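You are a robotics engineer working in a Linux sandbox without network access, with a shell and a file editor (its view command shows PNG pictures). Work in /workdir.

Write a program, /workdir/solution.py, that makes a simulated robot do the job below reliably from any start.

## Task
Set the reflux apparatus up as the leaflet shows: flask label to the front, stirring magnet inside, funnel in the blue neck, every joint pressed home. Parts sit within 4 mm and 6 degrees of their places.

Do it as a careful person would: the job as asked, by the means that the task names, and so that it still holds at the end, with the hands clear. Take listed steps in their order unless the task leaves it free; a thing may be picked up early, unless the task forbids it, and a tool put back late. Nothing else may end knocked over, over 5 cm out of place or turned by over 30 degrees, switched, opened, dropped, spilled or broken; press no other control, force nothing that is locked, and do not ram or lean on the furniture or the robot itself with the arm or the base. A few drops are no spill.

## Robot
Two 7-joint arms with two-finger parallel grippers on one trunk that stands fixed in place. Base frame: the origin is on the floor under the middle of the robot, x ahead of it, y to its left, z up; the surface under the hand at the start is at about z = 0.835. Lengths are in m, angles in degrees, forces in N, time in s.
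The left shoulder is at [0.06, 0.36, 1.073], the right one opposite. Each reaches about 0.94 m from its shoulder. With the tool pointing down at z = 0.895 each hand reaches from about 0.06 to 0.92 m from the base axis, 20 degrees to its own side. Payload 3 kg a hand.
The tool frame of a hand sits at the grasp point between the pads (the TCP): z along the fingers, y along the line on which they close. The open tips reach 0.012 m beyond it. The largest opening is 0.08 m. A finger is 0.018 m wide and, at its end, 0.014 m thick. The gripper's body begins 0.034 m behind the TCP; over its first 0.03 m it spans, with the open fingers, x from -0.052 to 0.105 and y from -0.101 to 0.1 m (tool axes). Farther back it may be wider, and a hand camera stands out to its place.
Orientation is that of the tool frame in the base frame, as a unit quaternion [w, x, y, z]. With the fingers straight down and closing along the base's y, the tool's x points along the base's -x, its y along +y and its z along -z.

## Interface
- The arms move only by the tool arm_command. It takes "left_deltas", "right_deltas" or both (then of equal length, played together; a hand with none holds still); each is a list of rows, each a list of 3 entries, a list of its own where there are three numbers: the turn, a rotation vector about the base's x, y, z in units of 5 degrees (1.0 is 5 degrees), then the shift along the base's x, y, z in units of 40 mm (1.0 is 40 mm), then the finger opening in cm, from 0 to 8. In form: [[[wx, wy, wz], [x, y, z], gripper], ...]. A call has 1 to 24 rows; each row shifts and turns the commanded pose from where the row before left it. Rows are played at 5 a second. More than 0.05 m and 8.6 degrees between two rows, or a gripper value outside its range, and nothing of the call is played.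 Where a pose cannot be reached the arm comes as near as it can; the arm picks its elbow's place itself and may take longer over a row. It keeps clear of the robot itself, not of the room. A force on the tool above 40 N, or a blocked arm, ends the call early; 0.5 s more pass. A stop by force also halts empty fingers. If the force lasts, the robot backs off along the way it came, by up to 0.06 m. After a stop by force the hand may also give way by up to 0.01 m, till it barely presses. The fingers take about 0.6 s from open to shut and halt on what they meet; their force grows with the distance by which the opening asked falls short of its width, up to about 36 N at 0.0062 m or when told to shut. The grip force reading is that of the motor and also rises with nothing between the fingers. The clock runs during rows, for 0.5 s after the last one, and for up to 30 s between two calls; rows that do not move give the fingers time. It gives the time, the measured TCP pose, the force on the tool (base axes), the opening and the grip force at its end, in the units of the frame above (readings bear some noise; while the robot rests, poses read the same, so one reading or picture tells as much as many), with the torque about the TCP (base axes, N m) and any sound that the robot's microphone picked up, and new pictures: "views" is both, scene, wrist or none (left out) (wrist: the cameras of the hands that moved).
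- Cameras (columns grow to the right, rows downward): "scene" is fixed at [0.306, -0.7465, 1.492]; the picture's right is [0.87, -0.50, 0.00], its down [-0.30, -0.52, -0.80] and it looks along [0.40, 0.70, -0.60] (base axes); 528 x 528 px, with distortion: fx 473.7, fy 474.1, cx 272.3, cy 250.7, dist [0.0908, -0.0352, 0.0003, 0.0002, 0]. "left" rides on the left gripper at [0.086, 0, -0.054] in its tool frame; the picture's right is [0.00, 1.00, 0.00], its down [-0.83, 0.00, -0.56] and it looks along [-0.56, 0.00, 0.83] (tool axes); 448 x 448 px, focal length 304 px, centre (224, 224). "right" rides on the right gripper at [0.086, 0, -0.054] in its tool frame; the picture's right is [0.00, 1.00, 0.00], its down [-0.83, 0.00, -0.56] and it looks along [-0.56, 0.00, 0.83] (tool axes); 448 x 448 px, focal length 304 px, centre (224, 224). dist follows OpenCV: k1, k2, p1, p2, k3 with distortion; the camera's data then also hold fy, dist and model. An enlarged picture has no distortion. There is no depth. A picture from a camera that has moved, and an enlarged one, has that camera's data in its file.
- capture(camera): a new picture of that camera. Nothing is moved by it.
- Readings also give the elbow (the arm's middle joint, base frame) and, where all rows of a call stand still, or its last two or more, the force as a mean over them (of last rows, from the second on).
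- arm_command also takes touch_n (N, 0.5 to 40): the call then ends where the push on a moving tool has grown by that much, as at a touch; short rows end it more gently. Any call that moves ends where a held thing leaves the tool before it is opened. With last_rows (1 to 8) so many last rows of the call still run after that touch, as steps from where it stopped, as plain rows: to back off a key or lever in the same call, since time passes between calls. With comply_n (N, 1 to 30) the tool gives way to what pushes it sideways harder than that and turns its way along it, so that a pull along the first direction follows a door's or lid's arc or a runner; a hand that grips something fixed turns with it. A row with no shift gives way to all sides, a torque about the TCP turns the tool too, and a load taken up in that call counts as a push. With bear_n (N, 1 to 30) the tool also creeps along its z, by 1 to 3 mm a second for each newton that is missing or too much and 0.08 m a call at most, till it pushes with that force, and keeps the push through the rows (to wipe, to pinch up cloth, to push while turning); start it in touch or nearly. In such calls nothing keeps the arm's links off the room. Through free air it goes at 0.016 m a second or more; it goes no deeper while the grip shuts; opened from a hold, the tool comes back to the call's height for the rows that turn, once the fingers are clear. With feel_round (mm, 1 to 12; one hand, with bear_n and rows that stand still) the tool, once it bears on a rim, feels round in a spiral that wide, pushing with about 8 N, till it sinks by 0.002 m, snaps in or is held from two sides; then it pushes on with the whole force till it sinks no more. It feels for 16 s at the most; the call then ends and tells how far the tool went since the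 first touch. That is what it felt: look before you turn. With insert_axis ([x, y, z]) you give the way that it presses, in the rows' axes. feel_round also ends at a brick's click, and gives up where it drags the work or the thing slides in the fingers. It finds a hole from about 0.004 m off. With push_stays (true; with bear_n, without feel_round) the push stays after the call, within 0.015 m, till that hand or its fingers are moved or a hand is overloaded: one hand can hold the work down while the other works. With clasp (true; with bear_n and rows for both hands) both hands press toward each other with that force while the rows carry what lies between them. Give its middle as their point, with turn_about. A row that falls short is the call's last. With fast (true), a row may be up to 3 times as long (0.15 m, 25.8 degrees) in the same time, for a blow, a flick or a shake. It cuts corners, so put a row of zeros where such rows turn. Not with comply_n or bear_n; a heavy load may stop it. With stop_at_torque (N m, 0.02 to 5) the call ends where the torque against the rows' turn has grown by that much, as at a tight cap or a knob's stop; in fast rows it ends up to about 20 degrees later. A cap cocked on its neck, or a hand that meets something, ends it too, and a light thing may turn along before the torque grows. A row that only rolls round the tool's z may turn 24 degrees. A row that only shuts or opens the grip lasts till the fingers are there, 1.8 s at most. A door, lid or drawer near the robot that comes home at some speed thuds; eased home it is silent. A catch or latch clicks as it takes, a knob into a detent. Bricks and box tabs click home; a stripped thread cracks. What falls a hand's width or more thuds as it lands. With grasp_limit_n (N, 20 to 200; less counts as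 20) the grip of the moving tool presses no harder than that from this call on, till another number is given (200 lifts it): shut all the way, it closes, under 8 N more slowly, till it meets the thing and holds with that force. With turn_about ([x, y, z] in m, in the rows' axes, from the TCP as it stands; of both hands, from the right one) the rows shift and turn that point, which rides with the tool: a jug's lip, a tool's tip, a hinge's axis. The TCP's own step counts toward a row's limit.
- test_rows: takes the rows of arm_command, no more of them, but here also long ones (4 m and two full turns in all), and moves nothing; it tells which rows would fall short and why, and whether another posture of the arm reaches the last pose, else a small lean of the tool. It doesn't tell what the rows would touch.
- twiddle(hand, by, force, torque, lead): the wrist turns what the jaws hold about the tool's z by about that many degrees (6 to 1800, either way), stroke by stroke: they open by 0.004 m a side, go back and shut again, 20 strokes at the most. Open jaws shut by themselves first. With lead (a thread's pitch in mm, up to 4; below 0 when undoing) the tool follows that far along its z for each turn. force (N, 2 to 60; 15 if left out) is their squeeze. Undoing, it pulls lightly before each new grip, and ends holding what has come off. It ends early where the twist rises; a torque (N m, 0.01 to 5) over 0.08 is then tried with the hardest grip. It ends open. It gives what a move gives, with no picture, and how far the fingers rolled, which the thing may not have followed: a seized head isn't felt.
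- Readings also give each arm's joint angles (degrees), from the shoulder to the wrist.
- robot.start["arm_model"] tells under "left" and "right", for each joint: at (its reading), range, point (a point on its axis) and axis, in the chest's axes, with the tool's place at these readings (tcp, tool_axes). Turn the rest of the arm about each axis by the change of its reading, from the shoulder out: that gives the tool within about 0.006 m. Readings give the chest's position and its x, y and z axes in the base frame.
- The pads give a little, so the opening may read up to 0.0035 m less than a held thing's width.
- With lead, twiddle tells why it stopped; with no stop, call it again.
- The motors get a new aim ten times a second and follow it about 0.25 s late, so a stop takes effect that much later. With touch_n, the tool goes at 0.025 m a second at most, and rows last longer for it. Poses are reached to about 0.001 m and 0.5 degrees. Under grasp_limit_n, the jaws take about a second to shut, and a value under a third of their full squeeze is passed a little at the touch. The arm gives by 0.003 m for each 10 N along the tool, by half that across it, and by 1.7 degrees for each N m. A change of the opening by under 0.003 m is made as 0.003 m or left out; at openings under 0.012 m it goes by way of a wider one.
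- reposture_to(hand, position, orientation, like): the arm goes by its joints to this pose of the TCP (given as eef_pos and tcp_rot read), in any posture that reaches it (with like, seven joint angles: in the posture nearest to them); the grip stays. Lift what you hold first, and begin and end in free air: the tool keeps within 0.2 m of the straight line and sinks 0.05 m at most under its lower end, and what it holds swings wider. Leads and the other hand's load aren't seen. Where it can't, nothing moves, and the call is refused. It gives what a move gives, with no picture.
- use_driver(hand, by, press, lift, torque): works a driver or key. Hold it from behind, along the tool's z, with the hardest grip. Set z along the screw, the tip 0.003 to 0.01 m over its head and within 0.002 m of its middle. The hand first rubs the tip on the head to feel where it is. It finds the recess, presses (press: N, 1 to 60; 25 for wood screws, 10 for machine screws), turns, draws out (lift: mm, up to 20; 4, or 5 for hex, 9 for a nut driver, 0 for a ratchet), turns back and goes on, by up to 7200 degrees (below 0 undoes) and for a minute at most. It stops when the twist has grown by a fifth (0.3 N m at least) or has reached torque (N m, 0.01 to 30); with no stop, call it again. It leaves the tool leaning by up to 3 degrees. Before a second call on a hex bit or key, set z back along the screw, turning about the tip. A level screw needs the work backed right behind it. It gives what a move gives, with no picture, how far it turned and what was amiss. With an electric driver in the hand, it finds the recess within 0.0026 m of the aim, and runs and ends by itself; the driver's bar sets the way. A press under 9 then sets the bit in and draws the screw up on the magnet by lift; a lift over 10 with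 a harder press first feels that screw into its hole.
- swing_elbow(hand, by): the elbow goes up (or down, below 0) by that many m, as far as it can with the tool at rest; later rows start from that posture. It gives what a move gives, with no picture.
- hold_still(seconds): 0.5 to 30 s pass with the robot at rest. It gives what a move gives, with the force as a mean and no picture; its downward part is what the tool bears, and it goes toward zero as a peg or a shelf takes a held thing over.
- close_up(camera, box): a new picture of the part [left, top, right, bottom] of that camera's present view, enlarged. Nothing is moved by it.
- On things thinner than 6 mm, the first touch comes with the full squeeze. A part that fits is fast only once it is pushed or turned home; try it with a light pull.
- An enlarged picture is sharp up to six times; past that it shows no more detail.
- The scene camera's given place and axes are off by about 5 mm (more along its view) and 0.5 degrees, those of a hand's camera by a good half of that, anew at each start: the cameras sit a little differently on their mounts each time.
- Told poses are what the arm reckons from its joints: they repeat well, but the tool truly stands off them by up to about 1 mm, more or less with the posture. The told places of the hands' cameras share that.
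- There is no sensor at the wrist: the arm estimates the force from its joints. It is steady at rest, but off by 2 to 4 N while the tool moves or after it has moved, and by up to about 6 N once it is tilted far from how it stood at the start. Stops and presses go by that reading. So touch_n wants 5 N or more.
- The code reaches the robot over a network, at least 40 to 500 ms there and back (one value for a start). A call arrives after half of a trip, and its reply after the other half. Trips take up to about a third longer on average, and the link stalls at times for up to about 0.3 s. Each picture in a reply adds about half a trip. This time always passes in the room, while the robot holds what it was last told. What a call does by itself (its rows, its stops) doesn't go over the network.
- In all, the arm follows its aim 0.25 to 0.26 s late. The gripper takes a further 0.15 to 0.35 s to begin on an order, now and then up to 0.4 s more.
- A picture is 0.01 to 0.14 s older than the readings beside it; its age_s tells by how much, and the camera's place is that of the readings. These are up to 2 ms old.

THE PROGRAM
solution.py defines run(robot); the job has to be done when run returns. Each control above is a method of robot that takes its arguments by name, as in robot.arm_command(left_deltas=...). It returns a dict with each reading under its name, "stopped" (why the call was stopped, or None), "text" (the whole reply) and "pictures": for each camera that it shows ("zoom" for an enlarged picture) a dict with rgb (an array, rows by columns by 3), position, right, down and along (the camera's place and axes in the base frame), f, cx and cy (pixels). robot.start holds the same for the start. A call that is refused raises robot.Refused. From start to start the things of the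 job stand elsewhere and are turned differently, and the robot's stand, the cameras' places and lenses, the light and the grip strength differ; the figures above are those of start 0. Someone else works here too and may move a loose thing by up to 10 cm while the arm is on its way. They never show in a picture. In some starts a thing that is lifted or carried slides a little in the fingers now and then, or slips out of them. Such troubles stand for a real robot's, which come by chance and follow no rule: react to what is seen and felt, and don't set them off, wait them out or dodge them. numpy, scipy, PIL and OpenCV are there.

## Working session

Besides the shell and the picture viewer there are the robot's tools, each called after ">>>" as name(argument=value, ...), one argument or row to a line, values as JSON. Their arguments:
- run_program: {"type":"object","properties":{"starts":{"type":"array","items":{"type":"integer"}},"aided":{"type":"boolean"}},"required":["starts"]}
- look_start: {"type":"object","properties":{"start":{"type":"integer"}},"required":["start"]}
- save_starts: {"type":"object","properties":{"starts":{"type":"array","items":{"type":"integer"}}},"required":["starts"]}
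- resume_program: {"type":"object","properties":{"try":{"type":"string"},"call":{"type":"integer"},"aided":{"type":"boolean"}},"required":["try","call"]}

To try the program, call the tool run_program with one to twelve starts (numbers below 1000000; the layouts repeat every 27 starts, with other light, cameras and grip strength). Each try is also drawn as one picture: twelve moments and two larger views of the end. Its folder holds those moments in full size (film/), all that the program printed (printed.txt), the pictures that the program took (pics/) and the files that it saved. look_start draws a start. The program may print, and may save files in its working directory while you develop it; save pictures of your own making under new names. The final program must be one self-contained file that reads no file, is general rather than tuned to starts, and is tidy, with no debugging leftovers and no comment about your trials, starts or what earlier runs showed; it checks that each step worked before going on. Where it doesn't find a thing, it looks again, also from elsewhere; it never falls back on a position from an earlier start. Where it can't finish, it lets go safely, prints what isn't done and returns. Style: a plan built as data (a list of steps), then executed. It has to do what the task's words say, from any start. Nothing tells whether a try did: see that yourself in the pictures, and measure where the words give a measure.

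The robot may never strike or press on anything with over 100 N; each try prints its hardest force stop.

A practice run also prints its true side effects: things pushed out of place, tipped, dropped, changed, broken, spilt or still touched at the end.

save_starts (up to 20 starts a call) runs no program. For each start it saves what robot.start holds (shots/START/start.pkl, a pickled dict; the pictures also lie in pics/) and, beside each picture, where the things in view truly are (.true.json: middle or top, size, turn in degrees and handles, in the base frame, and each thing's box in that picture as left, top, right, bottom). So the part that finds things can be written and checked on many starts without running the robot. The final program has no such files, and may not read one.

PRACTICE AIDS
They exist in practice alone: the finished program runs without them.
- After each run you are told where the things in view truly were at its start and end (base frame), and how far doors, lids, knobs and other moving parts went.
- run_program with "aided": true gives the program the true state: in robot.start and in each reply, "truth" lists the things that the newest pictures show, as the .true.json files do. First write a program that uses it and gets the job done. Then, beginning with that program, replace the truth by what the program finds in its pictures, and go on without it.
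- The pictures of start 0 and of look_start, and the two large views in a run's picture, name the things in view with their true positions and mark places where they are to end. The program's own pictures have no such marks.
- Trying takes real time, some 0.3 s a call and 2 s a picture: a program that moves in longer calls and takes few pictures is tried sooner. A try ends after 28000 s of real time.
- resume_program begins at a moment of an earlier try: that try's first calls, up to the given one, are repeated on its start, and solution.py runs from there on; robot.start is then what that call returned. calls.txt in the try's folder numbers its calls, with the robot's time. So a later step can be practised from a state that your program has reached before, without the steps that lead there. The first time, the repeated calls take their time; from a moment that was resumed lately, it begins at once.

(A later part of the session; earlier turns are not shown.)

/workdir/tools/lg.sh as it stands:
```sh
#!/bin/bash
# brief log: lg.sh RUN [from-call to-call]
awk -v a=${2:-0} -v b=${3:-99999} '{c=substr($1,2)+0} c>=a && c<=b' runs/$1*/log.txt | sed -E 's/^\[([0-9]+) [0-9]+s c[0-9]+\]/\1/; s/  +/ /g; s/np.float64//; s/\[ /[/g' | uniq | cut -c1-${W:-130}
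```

```bash
cd /workdir && W=170 tools/lg.sh 034_start0 1268 1456 | grep -vE 'refit|search|host'; W=170 tools/lg.sh 034_start0 1570 1632 | grep -vE 'refit|search|host'
```

```text
1270 sunk tip-seat [-0.1 0.2 23.2] 0.3d w22.4
1271 gw 17.2 tip-seat [0.5 -0.1 5.9] 0.2d dF [0.2 -0.6 1.2] F [3.7 0.5 -0.1] M [-0.1 0.08 0.04] w22.4
1272 gw 4.9 tip-seat [0.6 -0.1 1.5] 0.2d dF [0.4 -0.5 0.6] F [3.9 0.6 -0.7] M [-0.09 -0.01 0.09] w22.4
1272 inserted tip-seat [0.6 -0.1 1.5] 0.2d
1273 gw 2.0 tip-seat [0.7 -0.2 1.1] 0.4d dF [0.3 -0.2 4.1] F [3.8 0.9 2.8] M [-0.08 -0.04 0.05] w22.4
1274 gw 2.0 tip-seat [0.8 -0.1 1.1] 0.6d dF [0.3 -0. 6.9] F [3.8 1.1 5.6] M [-0.07 -0.04 0.03] w22.4
1275 gw 2.0 tip-seat [0.7 -0.2 1. ] 0.3d dF [0.5 -0.2 9.6] F [4. 0.9 8.3] M [-0.07 -0.11 0.07] w22.4
1276 gw 1.3 tip-seat [0.8 -0.2 1. ] 0.4d dF [-0. -0.2 11.3] F [3.5 0.9 10. ] M [-0.07 -0.09 0.06] w22.4
1277 gw 1.3 tip-seat [0.8 -0.3 1. ] 0.4d dF [-0. -0.2 12.5] F [3.5 0.9 11.2] M [-0.08 -0.11 0.06] w22.4
1278 gw 1.3 tip-seat [0.7 -0.5 0.9] 0.7d dF [-0. -0.3 15.8] F [3.5 0.8 14.5] M [-0.07 -0.1 0.09] w22.4
1279 HEARD snap
1279 gw 1.3 tip-seat [0.4 0.1 -0.1] 0.5d dF [0.6 0.5 14.8] F [4.1 1.6 13.5] M [-0.05 -0.14 -0.01] w22.4
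1280 gw 1.3 tip-seat [0.6 0.1 -0.1] 0.5d dF [-0.2 0.4 16.6] F [3.3 1.5 15.3] M [-0.05 -0.12 0.01] w22.4
1281 gw 1.3 tip-seat [0.6 0.1 -0.1] 0.6d dF [0.9 -0.2 18.8] F [4.4 0.9 17.5] M [-0.06 -0.09 0.03] w22.4
1282 gw 1.3 tip-seat [0.8 0.1 -0. ] 0.7d dF [-1.1 -0. 21.7] F [2.4 1.1 20.4] M [-0.06 -0.04 0.03] w22.4
1283 gw 1.3 tip-seat [0.8 0.1 -0. ] 0.8d dF [0.4 -0. 23.6] F [3.9 1.1 22.3] M [-0.06 -0.06 0.02] w22.4
1284 gw 1.3 tip-seat [1. 0.1 -0.1] 0.9d dF [-1.5 0.1 25. ] F [2. 1.2 23.7] M [-0.09 0.06 0.01] w22.4
1285 gw 1.3 tip-seat [0.9 0. -0.1] 0.9d dF [0.1 -0.2 27.4] F [3.6 0.9 26.1] M [-0.07 -0.07 0.01] w22.4
1286 gw 1.3 tip-seat [1.1 0. -0.1] 1.1d dF [0.1 -0.2 29.1] F [3.6 0.9 27.8] M [-0.07 -0.05 -0.01] w22.4
1287 gw 1.3 tip-seat [1.1 0.1 -0.2] 1.2d dF [-0.1 -0.2 30.7] F [3.4 0.9 29.4] M [-0.08 -0.07 -0.02] w22.4
1288 HEARD pop
1288 pressed snaps 12 pops 6 tip-seat [1.1 0.7 -0.3] 0.3d
1291 press_again flask False
1312 gw 2.0 [738.3 -0.1 1058.9] dF [0.3 -1. 5. ] F [2.3 -1. 2.3] M [0.1 -0.08 0.25] w29.2
1313 gw 2.0 [738.4 -0.3 1058.8] dF [0.2 -0.9 8.4] F [2.2 -0.9 5.7] M [0.09 0. 0.24] w29.2
1314 gw 2.0 [738.5 -0.3 1058.8] dF [0.3 -0.9 11.8] F [2.3 -0.9 9.1] M [0.04 0.05 0.21] w29.2
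1315 gw 1.3 [738.5 -0.3 1058.8] dF [-0.1 -1.3 13.7] F [1.9 -1.3 11. ] M [0.02 0.11 0.23] w29.2
1316 gw 1.3 [738.2 -0.5 1058.8] dF [1.4 0.1 14.7] F [3.4 0.1 12. ] M [0.09 0.06 0.24] w29.2
1317 gw 1.3 [738.6 -0.4 1058.8] dF [-1. 0.2 18. ] F [1. 0.2 15.3] M [0.07 0.1 0.18] w29.2
1318 gw 1.3 [738.4 -0.4 1058.8] dF [1.1 -0.2 19.5] F [3.1 -0.2 16.8] M [0.05 0.06 0.21] w29.2
1319 gw 1.3 [738.6 -0.4 1058.8] dF [-0.7 -0.3 20.7] F [1.3 -0.3 18. ] M [0.09 0.05 0.2 ] w29.2
1320 HEARD snap
1320 gw 1.3 [738.6 -0.5 1058.8] dF [0.8 -0.8 23.8] F [2.8 -0.8 21.1] M [0.06 0.01 0.21] w29.2
1321 gw 1.3 [738.7 -0.5 1058.8] dF [-1.4 -0.8 25.2] F [0.6 -0.8 22.5] M [0.07 0. 0.19] w29.2
1322 gw 1.3 [738.7 -0.5 1058.8] dF [-1.5 -1.1 26.9] F [0.5 -1.1 24.2] M [0.07 0. 0.21] w29.2
1323 gw 1.3 [738.6 -0.4 1058.8] dF [-0.1 -1.6 28.3] F [1.9 -1.6 25.6] M [0.08 -0.04 0.21] w29.2
1324 gw 1.3 [738.6 -0.5 1058.7] dF [-0.2 -0.2 31. ] F [1.8 -0.2 28.3] M [0.12 -0.05 0.21] w29.2
1325 pressed snaps 13 pops 6 
1327 press_again condenser True
1333 gw 2.0 [738.6 -0.9 1059.2] dF [2.3 -0.1 4. ] F [2.9 -0.1 2.6] M [0.1 -0.04 0.24] w29.2
1334 gw 2.0 [738.7 -0.9 1059.2] dF [-1.9 -1.4 7.8] F [-1.3 -1.4 6.4] M [0.03 0.06 0.16] w29.2
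1335 gw 2.0 [738.6 -0.9 1059.2] dF [1.5 -0.2 10.8] F [2.1 -0.2 9.4] M [0.02 0.09 0.15] w29.2
1336 gw 1.3 [738.6 -0.9 1059.2] dF [-0.4 -0.1 12.4] F [0.2 -0.1 11. ] M [0.01 0.12 0.13] w29.2
1337 gw 1.3 [738.6 -0.9 1059.2] dF [-0.7 -0.3 15.9] F [-0.1 -0.3 14.5] M [0.03 0.14 0.12] w29.2
1338 gw 1.3 [738.6 -0.9 1059.1] dF [-1. -0.5 17.3] F [-0.4 -0.5 15.9] M [0.03 0.11 0.11] w29.2
1339 gw 1.3 [738.6 -0.9 1059.1] dF [1. -1.1 18.8] F [1.6 -1.1 17.4] M [0.02 0.09 0.15] w29.2
1340 gw 1.3 [738.6 -0.9 1059.1] dF [-1.2 -1.1 22.2] F [-0.6 -1.1 20.8] M [0.01 0.07 0.14] w29.2
1341 gw 1.3 [738.7 -0.9 1059.1] dF [-1.3 -0.9 23.6] F [-0.7 -0.9 22.2] M [0.01 0.06 0.13] w29.2
1342 gw 1.3 [738.6 -0.9 1059.1] dF [-0.1 0.3 25.1] F [0.5 0.3 23.7] M [-0.01 0.05 0.11] w29.2
1343 gw 1.3 [738.5 -0.9 1059.1] dF [2.1 -0.2 26.2] F [2.7 -0.2 24.8] M [0.01 0.02 0.16] w29.2
1344 gw 1.3 [738.7 -0.8 1059. ] dF [-2.3 -1.9 29.6] F [-1.7 -1.9 28.2] M [0.02 -0.01 0.13] w29.2
1345 gw 1.3 [738.7 -0.9 1059. ] dF [-0.6 -0.7 30.8] F [0. -0.7 29.4] M [0.05 -0.01 0.15] w29.2
1346 pressed snaps 13 pops 6 
1348 press_again condenser True
1364 gw 2.0 [738.3 0.9 1147. ] dF [0.4 0.4 3. ] F [1.7 -0.2 1.7] M [0.12 0.04 -0.26] w22.8
1365 gw 2.0 [738.1 0.9 1147. ] dF [1. 0.4 6.3] F [2.3 -0.2 5. ] M [0.14 0.11 -0.28] w22.8
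1366 gw 2.0 [738.1 1. 1147. ] dF [0.7 -0.6 9.4] F [2. -1.2 8.1] M [0.15 0.16 -0.27] w22.8
1367 gw 1.3 [738.1 1. 1147. ] dF [0.9 -0.8 10.8] F [2.2 -1.4 9.5] M [0.18 0.16 -0.25] w22.8
1368 gw 1.3 [738.3 0.8 1147. ] dF [-0.2 1.4 12.4] F [1.1 0.8 11.1] M [0.2 0.2 -0.23] w22.8
1369 gw 1.3 [738.1 1. 1147. ] dF [1.8 -0.7 13.7] F [3.1 -1.3 12.4] M [0.18 0.12 -0.21] w22.8
1370 gw 1.3 [738.3 0.9 1147. ] dF [-0.7 0.8 16.8] F [0.6 0.2 15.5] M [0.24 0.18 -0.22] w22.8
1371 gw 1.3 [738.3 0.9 1147. ] dF [-0.7 0.9 18.3] F [0.6 0.3 17. ] M [0.27 0.19 -0.22] w22.8
1372 HEARD pop
1372 gw 1.3 [738. 1.1 1146.9] dF [2.4 0.1 20.1] F [3.7 -0.5 18.8] M [0.21 0.15 -0.23] w22.8
1373 pressed snaps 13 pops 7 
1375 press_again drying tube True
1375 press_again flask False
1391 gw 2.0 [738. -0.8 1059. ] dF [-0.1 0.2 3.9] F [1.3 0.5 2.8] M [0.09 -0.13 0.22] w29.2
1392 gw 2.0 [738.1 -0.9 1059. ] dF [-0.4 0.1 7.5] F [1. 0.4 6.4] M [0.05 -0.02 0.2 ] w29.2
1393 gw 2.0 [738.1 -0.9 1059. ] dF [-0.4 0. 10.8] F [1. 0.3 9.7] M [0.04 0.04 0.22] w29.2
1394 gw 1.3 [737.7 -0.8 1059. ] dF [1.2 -0.7 12.1] F [2.6 -0.4 11. ] M [0.03 -0.02 0.31] w29.2
1395 gw 1.3 [738. -0.9 1059. ] dF [1.1 -0.7 13.7] F [2.5 -0.4 12.6] M [0.06 0.02 0.31] w29.2
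1396 gw 1.3 [738.4 -0.8 1058.8] dF [-0.1 -0.8 17. ] F [1.3 -0.5 15.9] M [0.05 0.01 0.29] w29.2
1397 gw 1.3 [738.4 -0.8 1058.8] dF [-0.6 -0.8 18.7] F [0.8 -0.5 17.6] M [0.04 0.01 0.25] w29.2
1398 HEARD snap
1398 gw 1.3 [738.4 -0.8 1058.9] dF [-0.6 -0.8 20.3] F [0.8 -0.5 19.2] M [0.04 0. 0.23] w29.2
1399 gw 1.3 [738.5 -0.8 1058.9] dF [-1. -1.1 23.3] F [0.4 -0.8 22.2] M [0.04 -0.01 0.22] w29.2
1400 gw 1.3 [738.4 -0.9 1058.9] dF [0.5 0.3 24.6] F [1.9 0.6 23.5] M [0.04 -0.03 0.21] w29.2
1401 gw 1.3 [738.5 -0.8 1058.8] dF [-1.3 -1.5 26.3] F [0.1 -1.2 25.2] M [0.06 -0.04 0.23] w29.2
1402 gw 1.3 [738.4 -0.8 1058.8] dF [-0.1 -0.5 29. ] F [1.3 -0.2 27.9] M [0.07 -0.08 0.22] w29.2
1403 gw 1.3 [738.4 -0.8 1058.8] dF [-0.2 -0.5 30.8] F [1.2 -0.2 29.7] M [0.05 -0.07 0.25] w29.2
1404 pressed snaps 14 pops 7 
1406 press_again condenser True
1412 gw 2.0 [738.4 -1. 1059. ] dF [-0.2 -0.2 3.7] F [1.7 0.4 1.2] M [0.01 -0.22 0.12] w29.2
1413 gw 2.0 [738.4 -1. 1059. ] dF [-0.2 -0.4 6.8] F [1.7 0.2 4.3] M [-0.03 -0.16 0.13] w29.2
1414 gw 2.0 [738.4 -1. 1059. ] dF [-0.2 -0.5 10.2] F [1.7 0.1 7.7] M [-0.06 -0.09 0.11] w29.2
1415 gw 1.3 [738.3 -1. 1059. ] dF [-0.3 -0.9 11.9] F [1.6 -0.3 9.4] M [-0.07 -0.07 0.14] w29.2
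1416 gw 1.3 [738.3 -1. 1059. ] dF [-0.5 -1.1 15.3] F [1.4 -0.5 12.8] M [-0.08 -0.03 0.14] w29.2
1417 gw 1.3 [738.3 -1. 1059. ] dF [-0.6 -1.3 17. ] F [1.3 -0.7 14.5] M [-0.06 -0.03 0.16] w29.2
1418 gw 1.3 [738.4 -1.1 1059. ] dF [0.6 0.3 17.8] F [2.5 0.9 15.3] M [-0.03 -0.25 0.09] w29.2
1419 gw 1.3 [738.4 -1. 1059. ] dF [-1.3 -1.4 19.8] F [0.6 -0.8 17.3] M [-0.07 -0.22 0.12] w29.2
1420 gw 1.3 [738.3 -1.1 1059. ] dF [0.4 -0.2 22.8] F [2.3 0.4 20.3] M [-0.09 -0.16 0.13] w29.2
1421 gw 1.3 [738.3 -1.1 1059. ] dF [0.4 -0.2 24.3] F [2.3 0.4 21.8] M [-0.08 -0.16 0.14] w29.2
1422 gw 1.3 [738.3 -1.1 1059. ] dF [0.2 -0.4 25.9] F [2.1 0.2 23.4] M [-0.07 -0.15 0.13] w29.2
1423 gw 1.3 [738.4 -1.1 1059. ] dF [-0.5 -0.8 29.1] F [1.4 -0.2 26.6] M [-0.03 -0.14 0.11] w29.2
1424 gw 1.3 [738.4 -1. 1058.9] dF [-0.5 -0.9 30.5] F [1.4 -0.3 28. ] M [-0.01 -0.15 0.11] w29.2
1425 pressed snaps 14 pops 7 
1427 press_again condenser True
1444 gw 2.0 [738.1 0.7 1146.8] dF [0.4 0. 3.3] F [4.2 -1. 3.2] M [0.18 0.27 -0.16] w22.8
1445 gw 2.0 [738. 0.7 1146.8] dF [1. 0.1 6.7] F [4.8 -0.9 6.6] M [0.21 0.32 -0.14] w22.8
1446 gw 2.0 [738.2 0.6 1146.8] dF [-1.3 1.4 10. ] F [2.5 0.4 9.9] M [0.28 0.49 -0.16] w22.8
1447 gw 1.3 [738. 0.7 1146.8] dF [1.5 0.6 11.4] F [5.3 -0.4 11.3] M [0.24 0.4 -0.16] w22.8
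1448 gw 1.3 [738. 0.7 1146.8] dF [2. 0.5 13.2] F [5.8 -0.5 13.1] M [0.32 0.51 -0.15] w22.8
1449 gw 1.3 [738.2 0.7 1146.8] dF [-0.4 0.6 16. ] F [3.4 -0.4 15.9] M [0.28 0.5 -0.12] w22.8
1450 HEARD pop
1450 gw 1.3 [738.1 0.7 1146.7] dF [0.5 0.7 17.2] F [4.3 -0.3 17.1] M [0.35 0.48 -0.19] w22.8
1451 pressed snaps 14 pops 8 
1453 press_again drying tube True
1453 press_again flask False
1570 gw 6.0 tip-seat [-0. -0. 0.7] 0.2d dF [-1.7 -0.6 -1.5] F [-0.5 0.2 -0.7] M [-0.25 0.09 -0.07] w19.4
1570 inserted tip-seat [-0. -0. 0.7] 0.2d
1571 gw 2.0 tip-seat [-0.1 -0.1 0.5] 0.3d dF [-1.5 -0.4 1.8] F [-0.3 0.4 2.6] M [-0.22 0.1 -0.06] w19.4
1572 gw 2.0 tip-seat [-0.5 -0.1 0.4] 0.3d dF [-0.3 0.3 5.8] F [0.9 1.1 6.6] M [-0.23 0.09 -0.1 ] w19.4
1573 gw 2.0 tip-seat [-0.6 -0.2 0.2] 0.4d dF [-0.1 0.2 9.1] F [1.1 1. 9.9] M [-0.26 0.08 -0.1 ] w19.4
1574 gw 1.3 tip-seat [-0.9 -0.2 0.3] 0.5d dF [-0.1 0.4 10.4] F [1.1 1.2 11.2] M [-0.33 0.09 -0.07] w19.4
1575 gw 1.3 tip-seat [-0.5 -0.4 0.2] 0.6d dF [-0.6 0.2 11.8] F [0.6 1. 12.6] M [-0.34 0.12 -0.09] w19.4
1576 gw 1.3 tip-seat [-0.9 -0.4 0.1] 0.7d dF [0.6 -0.5 13.5] F [1.8 0.3 14.3] M [-0.36 0.13 -0.15] w19.4
1577 HEARD snap
1577 gw 1.3 tip-seat [-0.4 -0.4 -0.6] 0.6d dF [0.7 -0.9 16.2] F [1.9 -0.1 17. ] M [-0.19 0.17 -0.13] w19.4
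1578 gw 1.3 tip-seat [-0.8 -0.2 -0.6] 0.7d dF [0.7 -0.9 18.3] F [1.9 -0.1 19.1] M [-0.18 0.14 -0.13] w19.4
1579 gw 1.3 tip-seat [-0.4 -0.4 -0.7] 0.8d dF [0.6 -0.5 19.8] F [1.8 0.3 20.6] M [-0.17 0.19 -0.14] w19.4
1580 gw 1.3 tip-seat [-0.2 -0.5 -0.7] 0.8d dF [0.2 -0.3 23.1] F [1.4 0.5 23.9] M [-0.17 0.19 -0.13] w19.4
1581 gw 1.3 tip-seat [-0.1 -0.6 -0.8] 1.0d dF [0.2 -0.2 24.7] F [1.4 0.6 25.5] M [-0.2 0.19 -0.12] w19.4
1582 gw 1.3 tip-seat [-0.1 -0.7 -0.8] 1.1d dF [0.4 -0.2 26.3] F [1.6 0.6 27.1] M [-0.23 0.16 -0.13] w19.4
1583 gw 1.3 tip-seat [-0.2 -0.5 -1.7] 1.1d dF [0.8 0.2 27.5] F [2. 1. 28.3] M [-0.24 0.18 -0.14] w19.4
1584 gw 1.3 tip-seat [-0.2 -0.7 -2.4] 1.1d dF [0.8 0.1 28.7] F [2. 0.9 29.5] M [-0.25 0.12 -0.14] w19.4
1585 gw 1.3 tip-seat [-0.2 -0.8 -2.9] 1.2d dF [0.8 -0.2 30. ] F [2. 0.6 30.8] M [-0.21 0.11 -0.13] w19.4
1586 pressed snaps 16 pops 9 tip-seat [0. -0.7 -2.9] 0.3d
1589 press_again flask False
1602 gw 2.0 [738.3 -0.8 1060.6] dF [0.5 -0.4 3.7] F [1.9 0. 2.4] M [-0.03 -0.1 0.24] w29.2
1603 gw 2.0 [738.4 -0.9 1060.6] dF [0.4 -0.7 7.2] F [1.8 -0.3 5.9] M [-0.04 -0.01 0.24] w29.2
1604 gw 2.0 [738.4 -0.9 1060.6] dF [0.5 -0.9 10.4] F [1.9 -0.5 9.1] M [-0.07 0.02 0.27] w29.2
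1605 gw 1.3 [738.4 -0.9 1060.6] dF [0. -0.9 13.6] F [1.4 -0.5 12.3] M [-0.09 0.05 0.23] w29.2
1606 gw 1.3 [738.4 -0.9 1060.5] dF [-0.2 -1.3 15.3] F [1.2 -0.9 14. ] M [-0.08 0.04 0.23] w29.2
1607 gw 1.3 [738.4 -0.9 1060.5] dF [-0.4 -1.2 16.8] F [1. -0.8 15.5] M [-0.08 0.03 0.23] w29.2
1608 gw 1.3 [738.4 -1. 1060.5] dF [0.7 -0.3 20. ] F [2.1 0.1 18.7] M [-0.09 0.03 0.22] w29.2
1609 HEARD snap
1609 gw 1.3 [738.5 -0.9 1060.6] dF [-0.4 -2. 21.8] F [1. -1.6 20.5] M [-0.05 0. 0.27] w29.2
1610 gw 1.3 [738.5 -0.9 1060.6] dF [0.7 -0.5 22.9] F [2.1 -0.1 21.6] M [-0.05 -0.02 0.21] w29.2
1611 gw 1.3 [738.5 -0.9 1060.5] dF [-1.5 -0.6 26. ] F [-0.1 -0.2 24.7] M [0. -0.02 0.21] w29.2
1612 gw 1.3 [738.5 -0.9 1060.5] dF [0. -1.1 27.5] F [1.4 -0.7 26.2] M [-0.01 -0.04 0.21] w29.2
1613 gw 1.3 [738.5 -0.9 1060.5] dF [-0.1 -1.2 29. ] F [1.3 -0.8 27.7] M [0.01 -0.06 0.2 ] w29.2
1614 gw 1.3 [738.5 -0.9 1060.5] dF [1.5 0.1 30.1] F [2.9 0.5 28.8] M [0.02 -0.07 0.21] w29.2
1615 pressed snaps 17 pops 9 
1617 press_again condenser True
1622 HEARD pop
1623 gw 2.0 [738. -1. 1060.3] dF [0. 0.5 3.4] F [1.8 0.9 2.7] M [-0.13 -0.07 0.27] w29.2
1624 gw 2.0 [738.2 -0.7 1060.3] dF [-1.4 -1.4 7.4] F [0.4 -1. 6.7] M [-0.21 0.06 0.32] w29.2
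1625 gw 2.0 [738. -1.1 1060.2] dF [-0.4 -0.2 9.5] F [1.4 0.2 8.8] M [-0.11 0.03 0.24] w29.2
1626 gw 1.3 [737.5 -1. 1060.3] dF [0.8 0.1 11.2] F [2.6 0.5 10.5] M [-0.13 -0.01 0.25] w29.2
1627 gw 1.3 [737.8 -1. 1060.2] dF [0.2 -0.6 13.9] F [2. -0.2 13.2] M [-0.11 -0.07 0.19] w29.2
1628 gw 1.3 [738.2 -1.3 1060.1] dF [-0.3 -0.4 15.6] F [1.5 0. 14.9] M [-0.1 -0.03 0.19] w29.2
1629 gw 1.3 [738. -1.2 1060.1] dF [0.4 -0.4 17.5] F [2.2 0. 16.8] M [-0.14 -0.04 0.18] w29.2
1630 HEARD snap
1630 gw 1.3 [738.2 -1.1 1060.2] dF [-1. -0.7 20.8] F [0.8 -0.3 20.1] M [-0.09 -0.04 0.18] w29.2
1631 gw 1.3 [738.2 -1.1 1060.2] dF [0.3 -1.2 22.4] F [2.1 -0.8 21.7] M [-0.09 -0.03 0.18] w29.2
1632 gw 1.3 [738.2 -1. 1060.1] dF [0.3 -1.3 23.7] F [2.1 -0.9 23. ] M [-0.07 -0.06 0.18] w29.2
```

```bash
cd /workdir && W=170 tools/lg.sh 034_start0 1745 1900 | grep -vE 'refit|search|host|gw'; W=170 tools/lg.sh 034_start0 500 520 | grep -vE 'refit|search|host'; W=170 tools/lg.sh 034_start0 598 611 | grep -vE 'refit|search|host';  W=170 tools/lg.sh 034_start0 803 818 | grep -vE 'refit|search|host'; W=170 tools/lg.sh 034_start0 968 980 | grep -vE 'refit|search|host'
```

```text
1745 HEARD pop
1746 pressed snaps 19 pops 12 
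1748 press_again drying tube True
1748 press_again flask False
1763 HEARD snap
1775 pressed snaps 20 pops 12 
1777 press_again condenser True
1797 pressed snaps 20 pops 12 
1799 press_again condenser True
1821 HEARD pop
1822 pressed snaps 20 pops 13 
1824 press_again drying tube True
1824 !! Trouble a joint has not been heard to snap home
1824 STEP every joint pressed home
1824 press_again flask False
1846 HEARD snap
1851 pressed snaps 21 pops 13 
1853 press_again condenser True
1866 HEARD snap
1867 pressed snaps 22 pops 13 
1869 press_again adaptor True
1875 END real 3973s
504 held thermometer q0.68 tip [-1.8 -0.4 0.9] 11.2d w5.4 err[0 0 0]
505 lined left tilt14 cost0.05 keyNone open27
508 sunk tip-seat [-0.4 0.1 130.1] 0.2d w5.4
509 gw 40.0 tip-seat [-0.4 -0.1 90.1] 0.2d dF [-1.5 -0.1 0.1] F [0.6 2.3 0.6] M [-0.17 0.13 -0.17] w5.4
510 gw 40.0 tip-seat [-0.2 -0.2 50.3] 0.3d dF [-2. 0.6 -0.1] F [0.1 3. 0.4] M [-0.23 -0.01 -0.12] w5.4
511 gw 40.0 tip-seat [-0.3 0.3 10.9] 0.3d dF [0.1 1.4 0.8] F [2.2 3.8 1.3] M [-0.15 -0.03 -0.14] w5.4
512 HEARD pop
512 gw 9.9 tip-seat [-1.3 -0.6 0.7] 0.2d dF [0.1 0.1 -0.1] F [2.2 2.5 0.4] M [-0.2 0.16 -0.24] w5.4
512 inserted tip-seat [-1.3 -0.6 0.7] 0.2d
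513 gw 2.0 tip-seat [-0.8 -0.6 0.6] 0.2d dF [-0. 0.6 -0.1] F [2. 2.6 2.8] M [-0.22 0.17 -0.23] w5.4
514 gw 2.0 tip-seat [-0.7 -0.5 0.6] 0.2d dF [-0.5 1.3 1.3] F [1.5 3. 5.6] M [-0.22 0.2 -0.23] w5.4
515 HEARD snap
515 gw 2.0 tip-seat [0.3 -0.3 0.5] 0.5d dF [1.1 1.3 1.9] F [3.1 2.6 7.9] M [-0.18 0.21 -0.25] w5.4
516 pressed snaps 4 pops 1 tip-seat [-0.7 0.6 0.7] 0.3d
598 gw 1.3 [736.9 -36.9 997.3] dF [0.9 -0.4 3. ] F [1.2 -0.4 10.8] M [0.02 0.05 -0.46] w20.1
599 gw 1.3 [736.9 -36.9 997.2] dF [-1.6 1.6 4.1] F [-1.3 1.4 12.8] M [0.04 0.1 -0.44] w20.1
600 gw 1.3 [736.8 -36.9 997.2] dF [-0.1 1. 4.6] F [0.2 0.5 14.5] M [0.02 0.08 -0.46] w20.1
601 gw 1.3 [736.8 -36.9 997.2] dF [-0.4 1.4 6.7] F [-0.1 0.6 17.6] M [0. 0.13 -0.47] w20.1
602 gw 1.3 [736.8 -36.9 997.1] dF [0.1 1.5 6. ] F [0.4 0.3 18.8] M [0.01 0.06 -0.45] w20.1
603 gw 1.3 [736.8 -36.9 997.1] dF [-0.8 0.7 6.8] F [-0.6 -0.7 20.3] M [-0.01 0.06 -0.44] w20.1
604 gw 1.3 [736.8 -36.8 997. ] dF [1. -0.2 8.9] F [1.2 -1.8 23.3] M [0.01 0.04 -0.45] w20.1
605 gw 1.3 [736.8 -36.6 996.7] dF [-1.6 2. 8.8] F [-1.4 -0.1 25. ] M [0.02 0.04 -0.44] w20.1
606 gw 1.3 [736.7 -36.5 995.4] dF [0.9 0. 7.9] F [1.1 -2.3 25.1] M [0.08 0.01 -0.35] w20.1
607 gw 1.3 [736.7 -36.4 994.4] dF [1.4 -0.1 8.2] F [1.6 -2.4 25.5] M [0.09 0.04 -0.3 ] w20.1
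608 gw 1.3 [736.7 -36.6 993.5] dF [-1.4 1.6 9.8] F [-1.2 -0.8 27.3] M [0.13 0.07 -0.24] w20.1
609 HEARD pop
609 pressed snaps 4 pops 2 
610 HEARD snap
611 press_again sleeve True
809 gw 2.0 [739.6 -37.8 1030.1] dF [-0.2 1.2 0.6] F [0.3 1.3 4.2] M [-0.01 0.26 0.06] w5.4
810 gw 2.0 [740. -37.4 1030. ] dF [-0.3 0.7 1.3] F [0.2 0.5 6.7] M [0. 0.31 0.05] w5.4
811 gw 2.0 [740. -37.4 1030. ] dF [-0.7 0.7 2.8] F [-0.2 0.2 9.7] M [0.01 0.32 0.06] w5.4
812 gw 2.0 [739.7 -37.3 1029.9] dF [0.5 0.9 4.3] F [1. 0. 13.] M [0. 0.26 0.06] w5.4
813 gw 1.3 [740. -37.1 1029.9] dF [-2.5 0. 3.7] F [-2. -1.3 14.4] M [-0.07 0.41 0.02] w5.4
814 gw 1.3 [739.7 -37. 1029.8] dF [0.4 1.3 4.7] F [0.9 -0.2 16.3] M [-0.05 0.35 0.02] w5.4
815 HEARD snap
815 gw 1.3 [739.5 -37.3 1028.7] dF [-3.2 -0.6 5.1] F [-2.7 -2.3 17.8] M [-0.01 0.42 0.06] w5.4
816 pressed snaps 7 pops 3 
817 HEARD pop
818 press_again thermometer True
818 !! Trouble a joint has not been heard to snap home
818 STEP funnel into the blue neck
818 take funnel left tilt60 cost0.14 key(False, 21, (345.0)) open50
970 sunk tip-seat [0. -0.3 22.4] 0.3d w22.4
971 gw 16.4 tip-seat [-0.2 0. 6.5] 0.2d dF [1.8 0.7 0.2] F [3.2 1.5 -0.1] M [0.02 0.16 0.32] w22.4
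972 gw 5.5 tip-seat [-0.4 -0. 1.2] 0.3d dF [0.8 1.2 0.6] F [2.2 2. 0.3] M [0.01 0.06 0.3 ] w22.4
972 inserted tip-seat [-0.4 -0. 1.2] 0.3d
973 gw 2.0 tip-seat [-0.3 -0. 1.1] 0.2d dF [0.9 0.9 0.6] F [2.3 2.1 3.1] M [0.02 0.02 0.28] w22.4
974 gw 2.0 tip-seat [0.2 0.4 1.1] 0.4d dF [1.2 1.1 2.8] F [2.6 2.5 6.9] M [0. 0. 0.23] w22.4
975 gw 2.0 tip-seat [0.3 0.5 1. ] 0.4d dF [-0.4 -0.1 3.5] F [1. 1.6 9.9] M [0. 0. 0.2] w22.4
976 gw 1.3 tip-seat [0.1 0.4 1. ] 0.5d dF [1.5 0.8 2.9] F [2.9 2.8 11.1] M [-0.01 -0.01 0.16] w22.4
977 gw 1.3 tip-seat [0.3 0.6 0.9] 0.5d dF [-0.3 0.1 3.4] F [1.1 2.2 12.3] M [-0.04 0. 0.15] w22.4
978 HEARD snap, pop
978 gw 1.3 tip-seat [-0.1 1.2 -0.3] 0.6d dF [0.6 -0.3 4.4] F [2. 1.9 14.1] M [-0.01 -0.08 0.16] w22.4
979 pressed snaps 9 pops 5 tip-seat [0.7 0. -0.4] 0.1d
```

```bash
cd /workdir && W=150 tools/lg.sh 034_start11 400 800 | grep -vE 'refit|search|host' | head -150
```

```text
400 pressed snaps 2 pops 0 tip-seat [0.3 -0.1 -0.2] 0.6d
403 STEP sleeve onto the adaptor
403 take sleeve right tilt1 cost0.60 key(False, 80, 0) open40
444 held sleeve q0.36 tip [-2.9 -1.9 -0.7] 4.6d w15.6 err[-2 -2 0]
452 held sleeve q0.32 tip [0.6 0.2 -0.7] 0.5d w15.6 err[-2 -2 0]
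453 lined right tilt94 cost0.54 keyNone open38
456 sunk tip-seat [-0.2 -0. 10.4] 0.2d w18.0
457 STOP arm_command stopped in row 3 ( TOUCH {'right': [0.0, -3.6, -0.3]}
457 gw 9.4 tip-seat [-0.2 0.2 7.3] 0.5d dF [-0.1 -1.3 0.7] F [0. -3.6 -0.3] M [-0.19 -0.13 0.14] w18.8
458 felt tip-seat [3.4 -1.2 6.9] 0.6d
459 felt tip-seat [4.4 -6.2 7. ] 0.9d
460 !! Trouble the sleeve does not go into the adaptor
486 held sleeve q0.38 tip [-2.5 -0.1 -1.7] 1.2d w18.8 err[-1 -3 -2]
487 lined right tilt94 cost0.27 keyNone open38
490 sunk tip-seat [0.2 0.1 10.4] 0.0d w18.8
491 STOP arm_command stopped in row 3 ( TOUCH {'right': [-0.3, 0.1, 0.9]}
491 gw 9.4 tip-seat [0.1 0.2 7.2] 0.4d dF [-0.3 0.2 0.4] F [-0.3 0.1 0.9] M [0.08 -0.3 -0.2 ] w18.8
492 HEARD pop
492 felt tip-seat [-0.7 1.1 7.2] 0.6d
493 felt tip-seat [-2.1 2.3 7.3] 0.6d
494 !! Trouble the sleeve does not go into the adaptor
511 held sleeve q0.31 tip [-0.2 2.7 1.6] 5.0d w18.8 err[-1 -2 0]
519 held sleeve q0.31 tip [-0.3 -0.4 0.1] 4.4d w18.8 err[0 -1 0]
527 held sleeve q0.36 tip [0. 1. 0.4] 2.8d w18.8 err[0 0 0]
528 lined right tilt92 cost0.34 keyNone open38
533 sunk tip-seat [-0.1 0.1 9.8] 0.2d w18.8
534 STOP arm_command stopped in row 3 ( TOUCH {'right': [0.4, 0.4, 2.7]}
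534 gw 8.9 tip-seat [0.2 -0.4 8.6] 0.2d dF [-0.1 0.3 2. ] F [0.4 0.4 2.7] M [-0.07 -0.35 -0.12] w18.8
535 felt tip-seat [0.8 -6. 6.7] 0.9d
536 felt tip-seat [1.7 -6.8 6.8] 0.6d
537 !! Trouble the sleeve does not go into the adaptor
564 held sleeve q0.35 tip [-1.1 0.2 0.5] 3.3d w18.8 err[0 0 0]
574 held sleeve q0.32 tip [0. -0.5 -0.1] 2.4d w18.8 err[-1 0 0]
575 lined right tilt94 cost0.61 keyNone open38
578 sunk tip-seat [-0.4 0. 9.9] 0.4d w18.8
579 STOP arm_command stopped in row 3 ( TOUCH {'right': [-1.3, -3.3, 1.6]}
579 gw 8.9 tip-seat [-0.1 -0.1 9.8] 0.5d dF [-0.8 -1.6 2. ] F [-1.3 -3.3 1.6] M [0.2 -0.15 0.14] w18.8
580 felt tip-seat [0.1 -0.5 8.7] 0.8d
581 felt tip-seat [0.3 -1.4 7.7] 0.7d
582 !! Trouble the sleeve does not go into the adaptor
609 held sleeve q0.34 tip [-0.4 -1.7 -2.3] 2.8d w18.8 err[-1 -3 -2]
617 held sleeve q0.39 tip [-0.5 2. 0.8] 5.7d w18.8 err[-2 -1 -1]
625 held sleeve q0.38 tip [0.1 1.2 0.8] 4.7d w18.8 err[-2 -1 0]
633 held sleeve q0.37 tip [-0.2 0.6 -0.2] 3.2d w18.8 err[-1 -1 0]
642 held sleeve q0.36 tip [-1.2 -1.4 -0.8] 5.1d w18.8 err[-2 -2 -2]
651 held sleeve q0.35 tip [2.1 0.6 1.5] 5.7d w18.8 err[0 -2 -1]
660 held sleeve q0.36 tip [-1.3 0.4 -0.5] 2.1d w18.8 err[-1 -1 -1]
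661 lined right tilt88 cost0.43 keyNone open38
666 sunk tip-seat [0.2 0.2 9.9] 0.1d w18.8
667 STOP arm_command stopped in row 3 ( TOUCH {'right': [-0.7, 0.6, 2.1]}
667 gw 8.9 tip-seat [0.6 -0.2 9.3] 0.6d dF [-0.9 -0.2 1.2] F [-0.7 0.6 2.1] M [0.11 -0.42 -0.32] w18.8
668 felt tip-seat [2.4 -0.1 8.5] 0.8d
669 felt tip-seat [2.3 -1. 7.9] 0.8d
670 !! Trouble the sleeve does not go into the adaptor
686 held sleeve q0.32 tip [-0.8 0.5 0.8] 2.8d w18.8 err[-2 -1 0]
687 lined right tilt87 cost0.56 keyNone open38
690 sunk tip-seat [0.1 0.2 10.3] 0.2d w18.8
691 STOP arm_command stopped in row 3 ( TOUCH {'right': [-0.7, 0.3, 1.7]}
691 gw 9.3 tip-seat [0.4 0.3 8.6] 0.4d dF [-0.8 0. 0.5] F [-0.7 0.3 1.7] M [0.06 -0.11 -0.33] w18.8
692 felt tip-seat [1.2 -0.8 7.5] 1.1d
693 felt tip-seat [0.1 0.7 7.6] 1.0d
694 !! Trouble the sleeve does not go into the adaptor
714 held sleeve q0.29 tip [-0.8 -2.7 -2.1] 8.7d w18.8 err[-2 -3 -2]
723 held sleeve q0.29 tip [0.4 2.8 3.3] 2.6d w18.8 err[-2 -1 0]
723 !! Replan the plan no longer fits
742 held sleeve q0.36 tip [0.7 0.1 0.5] 2.0d w18.8 err[0 0 1]
743 lined right tilt95 cost0.78 keyNone open38
746 sunk tip-seat [0.1 0.4 10.8] 0.3d w18.8
747 STOP arm_command stopped in row 3 ( TOUCH {'right': [-0.5, -0.3, 3.9]}
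747 gw 9.8 tip-seat [0.5 0.3 11. ] 0.6d dF [0.3 -1.4 1.4] F [-0.5 -0.3 3.9] M [0.03 -0.12 -0.2 ] w18.8
748 felt tip-seat [5. -1.4 8.6] 1.0d
749 felt tip-seat [5.1 -3.4 8.5] 0.9d
750 !! Trouble the sleeve does not go into the adaptor
750 !! Not done, because the sleeve does not go into the adaptor: sleeve onto the adaptor; stem thermometer through the sleeve; funnel into the blue n
750 put_down sleeve False
775 END real 2749s
```

```bash
cd /workdir && W=150 tools/lg.sh 034_start4 | grep -vE 'refit|host|gw' | tail -42; W=150 tools/lg.sh 034_start8 300 | grep -vE 'host|gw' | head -60
```

```text
0 STEP find the parts
39 search block 14 q0.76 m0.76 [944.8 98.5 862.4] [-0. -0. 1.] -178 err[1 0 -2] yaw+0
39 search flask 14 q0.73 m0.47 [688.4 30.9 883.9] [-0.62 -0.78 -0.03] -38 err[-1 -1 0]
39 search drying tube 14 q0.68 m0.66 [664.9 -350.4 846.1] [-0.05 1. -0. ] 10 err[0 0 -1]
39 search thermometer 14 q0.80 m0.68 [775.8 200.5 925.1] [0.02 0.02 1. ] -118 err[0 0 0]
39 search bung 14 q0.79 m0.73 [631.4 -96.3 845.1] [-0.88 -0.41 0.23] 61 err[0 0 0]
39 search stopper 14 q0.81 m0.75 [643. -189.1 845.2] [-0.93 0.2 0.3 ] -7 err[0 -1 0]
39 search sleeve 14 q0.77 m0.65 [628.7 -483.2 871.2] [-0. 0. 1.] 172 err[0 -1 -1]
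39 search condenser 14 q0.90 m0.79 [776.7 -158.2 847.4] [0.36 0.93 -0. ] 159 err[0 0 -1]
39 search funnel 14 q0.63 m0.44 [732.9 -310.9 917. ] [-0.01 0. 1. ] 180 err[0 -1 0] yaw-0
39 search adaptor 14 q0.92 m0.70 [785.3 -313.6 844.5] [-0.41 -0.91 0.01] 154 err[0 -1 0]
39 search dial 14 q0.91 m0.80 [817.7 273.5 851.2] [-0.9 -0.44 -0.04] 120 err[0 0 -1]
39 search magnet 14 q0.82 m0.68 [615.7 -377.4 868.4] [0.98 -0.2 -0. ] -101 err[0 0 0]
55 search thermometer 3 q0.75 m0.65 [776. 200.9 925.5] [0.01 0.01 1. ] -116 err[0 0 0]
78 search funnel 3 q0.57 m0.34 [732.6 -310.8 917. ] [-0. -0. 1.] -177 err[0 -1 0] yaw+3
78 STEP set the heating block up
78 goal [755. -30.9 834.6] ['flask', 'condenser']
78 take flask left tilt49 cost0.21 key(False, 18, (75.0)) open50
98 held flask q0.78 tip [-0.5 1.6 -8.1] 3.2d w29.8 err[0 0 -1]
98 put_down flask [678.8 70.5 888.1]
113 take condenser right tilt6 cost0.52 key(False, 36, (75.0)) open50
133 held condenser q0.84 tip [-0.2 0.1 -0.5] 0.3d w28.8 err[1 0 -1]
133 put_down condenser [662.6 -159.2 849.5]
145 !! Trouble the block cannot be moved
145 goal [755. -30.9 834.6] []
145 !! Trouble the block cannot be moved
145 goal [755. -30.9 834.6] []
145 !! Trouble the block cannot be moved
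145 goal [755. -30.9 834.6] []
145 !! Trouble the block cannot be moved
145 goal [755. -30.9 834.6] []
145 !! Trouble the block cannot be moved
145 goal [755. -30.9 834.6] []
145 !! Trouble the block cannot be moved
145 goal [755. -30.9 834.6] []
145 !! Trouble the block cannot be moved
145 goal [755. -30.9 834.6] []
145 !! Trouble the block cannot be moved
145 !! Not done, because the block cannot be moved: set the heating block up; flask into the block, label to the front; dial thermometer into the bloc
150 END real 1111s
301 refit adaptor q0.89 4.1mm 1.6d err[1 0 2]
301 refit adaptor q0.45 3.6mm 0.2d err[0 -1 1]
301 nudge adaptor right 0.00 2 0.0mm 15.0d
308 refit adaptor q0.94 1.9mm 1.0d err[-1 -1 1]
308 refit adaptor q0.45 2.4mm 1.9d err[-2 -1 1]
314 refit adaptor q0.96 0.9mm 1.1d err[-1 -1 1]
314 refit adaptor q0.54 1.3mm 1.8d err[-1 -1 0]
314 !! Trouble the fingers cannot get at the adaptor
327 search adaptor 3 q0.92 m0.74 [830.2 -345.8 846.9] [-0.19 -0.98 -0.01] -13 err[-1 -1 2]
327 !! Trouble the fingers cannot get at the adaptor
340 search adaptor 3 q0.91 m0.71 [829.9 -345.6 845.9] [-0.18 -0.98 -0. ] -11 err[-1 -1 1]
340 !! Trouble the fingers cannot get at the adaptor
356 search adaptor 3 q0.91 m0.74 [830. -345.1 846.3] [-0.18 -0.98 -0. ] -11 err[-1 0 1]
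356 !! Trouble the fingers cannot get at the adaptor
369 search adaptor 3 q0.90 m0.71 [829.9 -345.1 846.1] [-0.18 -0.98 -0. ] -11 err[-1 0 1]
369 !! Trouble the fingers cannot get at the adaptor
385 search adaptor 3 q0.91 m0.74 [830.1 -345.2 846. ] [-0.18 -0.98 -0. ] 173 err[-1 0 1]
385 !! Trouble the fingers cannot get at the adaptor
398 search adaptor 3 q0.90 m0.71 [830. -345.4 845.8] [-0.17 -0.99 -0. ] 174 err[-1 0 1]
398 !! Trouble the fingers cannot get at the adaptor
414 search adaptor 3 q0.92 m0.75 [829.8 -345.2 846.1] [-0.18 -0.98 -0. ] 170 err[-1 0 1]
414 !! Trouble the fingers cannot get at the adaptor
414 !! Not done, because the fingers cannot get at the adaptor: adaptor into the red neck; sleeve onto the adaptor; stem thermometer through the sleev
419 END real 1810s
```

```bash
cd /workdir && cat tools/ov.py; ls runs/034_start11/ov | awk -F_ '$1>=403 && $1<=490' | tr '\n' ' '; python3 tools/ov.py 034s11:444 034s11:452 034s11:486 034s0:429 2>&1 | tail -2
```

```text
import sys,glob,cv2,os,numpy as np
# ov.py [-s size] RUN:pat ...   (pat = call number, optionally followed by text)
a=sys.argv[1:];size=300
if a[0]=='-s': size=int(a[1]);a=a[2:]
if os.path.exists('/tmp/m.png'): os.remove('/tmp/m.png')
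ims=[]
for x in a:
    if ':' in x: run,x=x.split(':')
    n=''.join(c for c in x if c.isdigit());t=x[len(n):]
    fs=[f for f in sorted(glob.glob(f'/workdir/runs/{run.replace("s","_start")}/ov/*{t}*')) if int(os.path.basename(f)[:4])<=int(n)]
    f=fs[-1];im=cv2.imread(f);h=im.shape[0]
    for k in range(im.shape[1]//h):
        t=cv2.resize(im[:,k*h:(k+1)*h],(size,size),interpolation=cv2.INTER_AREA);cv2.putText(t,os.path.basename(f)[:-4],(3,12),0,0.42,(255,255,0),1);ims.append(t)
c=min(len(ims),1250//size);ims+=[ims[0]*0]*(-len(ims)%c)
cv2.imwrite('/tmp/m.png',np.vstack([np.hstack(ims[i:i+c]) for i in range(0,len(ims),c)]))
0419_refit_sleeve_0.27.jpg 0419_refit_sleeve_0.38.jpg 0422_refit_sleeve_0.27.jpg 0422_refit_sleeve_0.35.jpg 0424_refit_sleeve_0.21.jpg 0424_refit_sleeve_0.24.jpg 0424_refit_sleeve_0.25.jpg 0444_held_sleeve.jpg 0444_host_adaptor.jpg 0452_held_sleeve.jpg 0452_host_adaptor.jpg 0486_held_sleeve.jpg 0486_host_adaptor.jpg 
```

```bash
cd /workdir && W=150 tools/lg.sh 034_start11 403 445; python3 - <<'E'
import cv2,numpy as np
d='runs/034_start11/ov/'
fs=['0419_refit_sleeve_0.38.jpg','0424_refit_sleeve_0.25.jpg','0444_held_sleeve.jpg','0486_held_sleeve.jpg']
ims=[]
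for f in fs:
    im=cv2.imread(d+f);h=im.shape[0]
    for k in range(im.shape[1]//h): ims.append(cv2.resize(im[:,k*h:(k+1)*h],(400,400),interpolation=cv2.INTER_AREA))
ims+=[ims[0]*0]*(-len(ims)%3)
cv2.imwrite('/tmp/m.png',np.vstack([np.hstack(ims[i:i+3]) for i in range(0,len(ims),3)]))
E
```

```text
403 STEP sleeve onto the adaptor
403 take sleeve right tilt1 cost0.60 key(False, 80, 0) open40
419 refit sleeve q0.38 2.3mm 4.7d err[-1 -1 2]
419 refit sleeve q0.27 2.3mm 4.7d err[-1 -1 2]
419 refit sleeve q0.38 2.3mm 4.3d err[-1 -1 2]
419 refit sleeve q0.27 2.3mm 4.2d err[-1 -2 2]
422 refit sleeve q0.35 0.6mm 4.7d err[0 -1 1]
422 refit sleeve q0.27 0.5mm 4.8d err[0 -1 1]
422 refit sleeve q0.35 0.8mm 2.8d err[0 -1 1]
422 refit sleeve q0.27 0.5mm 3.0d err[0 -1 1]
424 refit sleeve q0.24 1.3mm 4.9d err[-1 -2 2]
424 refit sleeve q0.21 1.3mm 4.8d err[-1 -2 2]
424 refit sleeve q0.25 1.4mm 4.9d err[-1 -2 2]
424 refit sleeve q0.21 1.4mm 4.9d err[-1 -2 2]
444 host adaptor q0.77 [0.7 0.86] [0.6 0.9 0.2] 0.0d
444 held sleeve q0.36 tip [-2.9 -1.9 -0.7] 4.6d w15.6 err[-2 -2 0]
```

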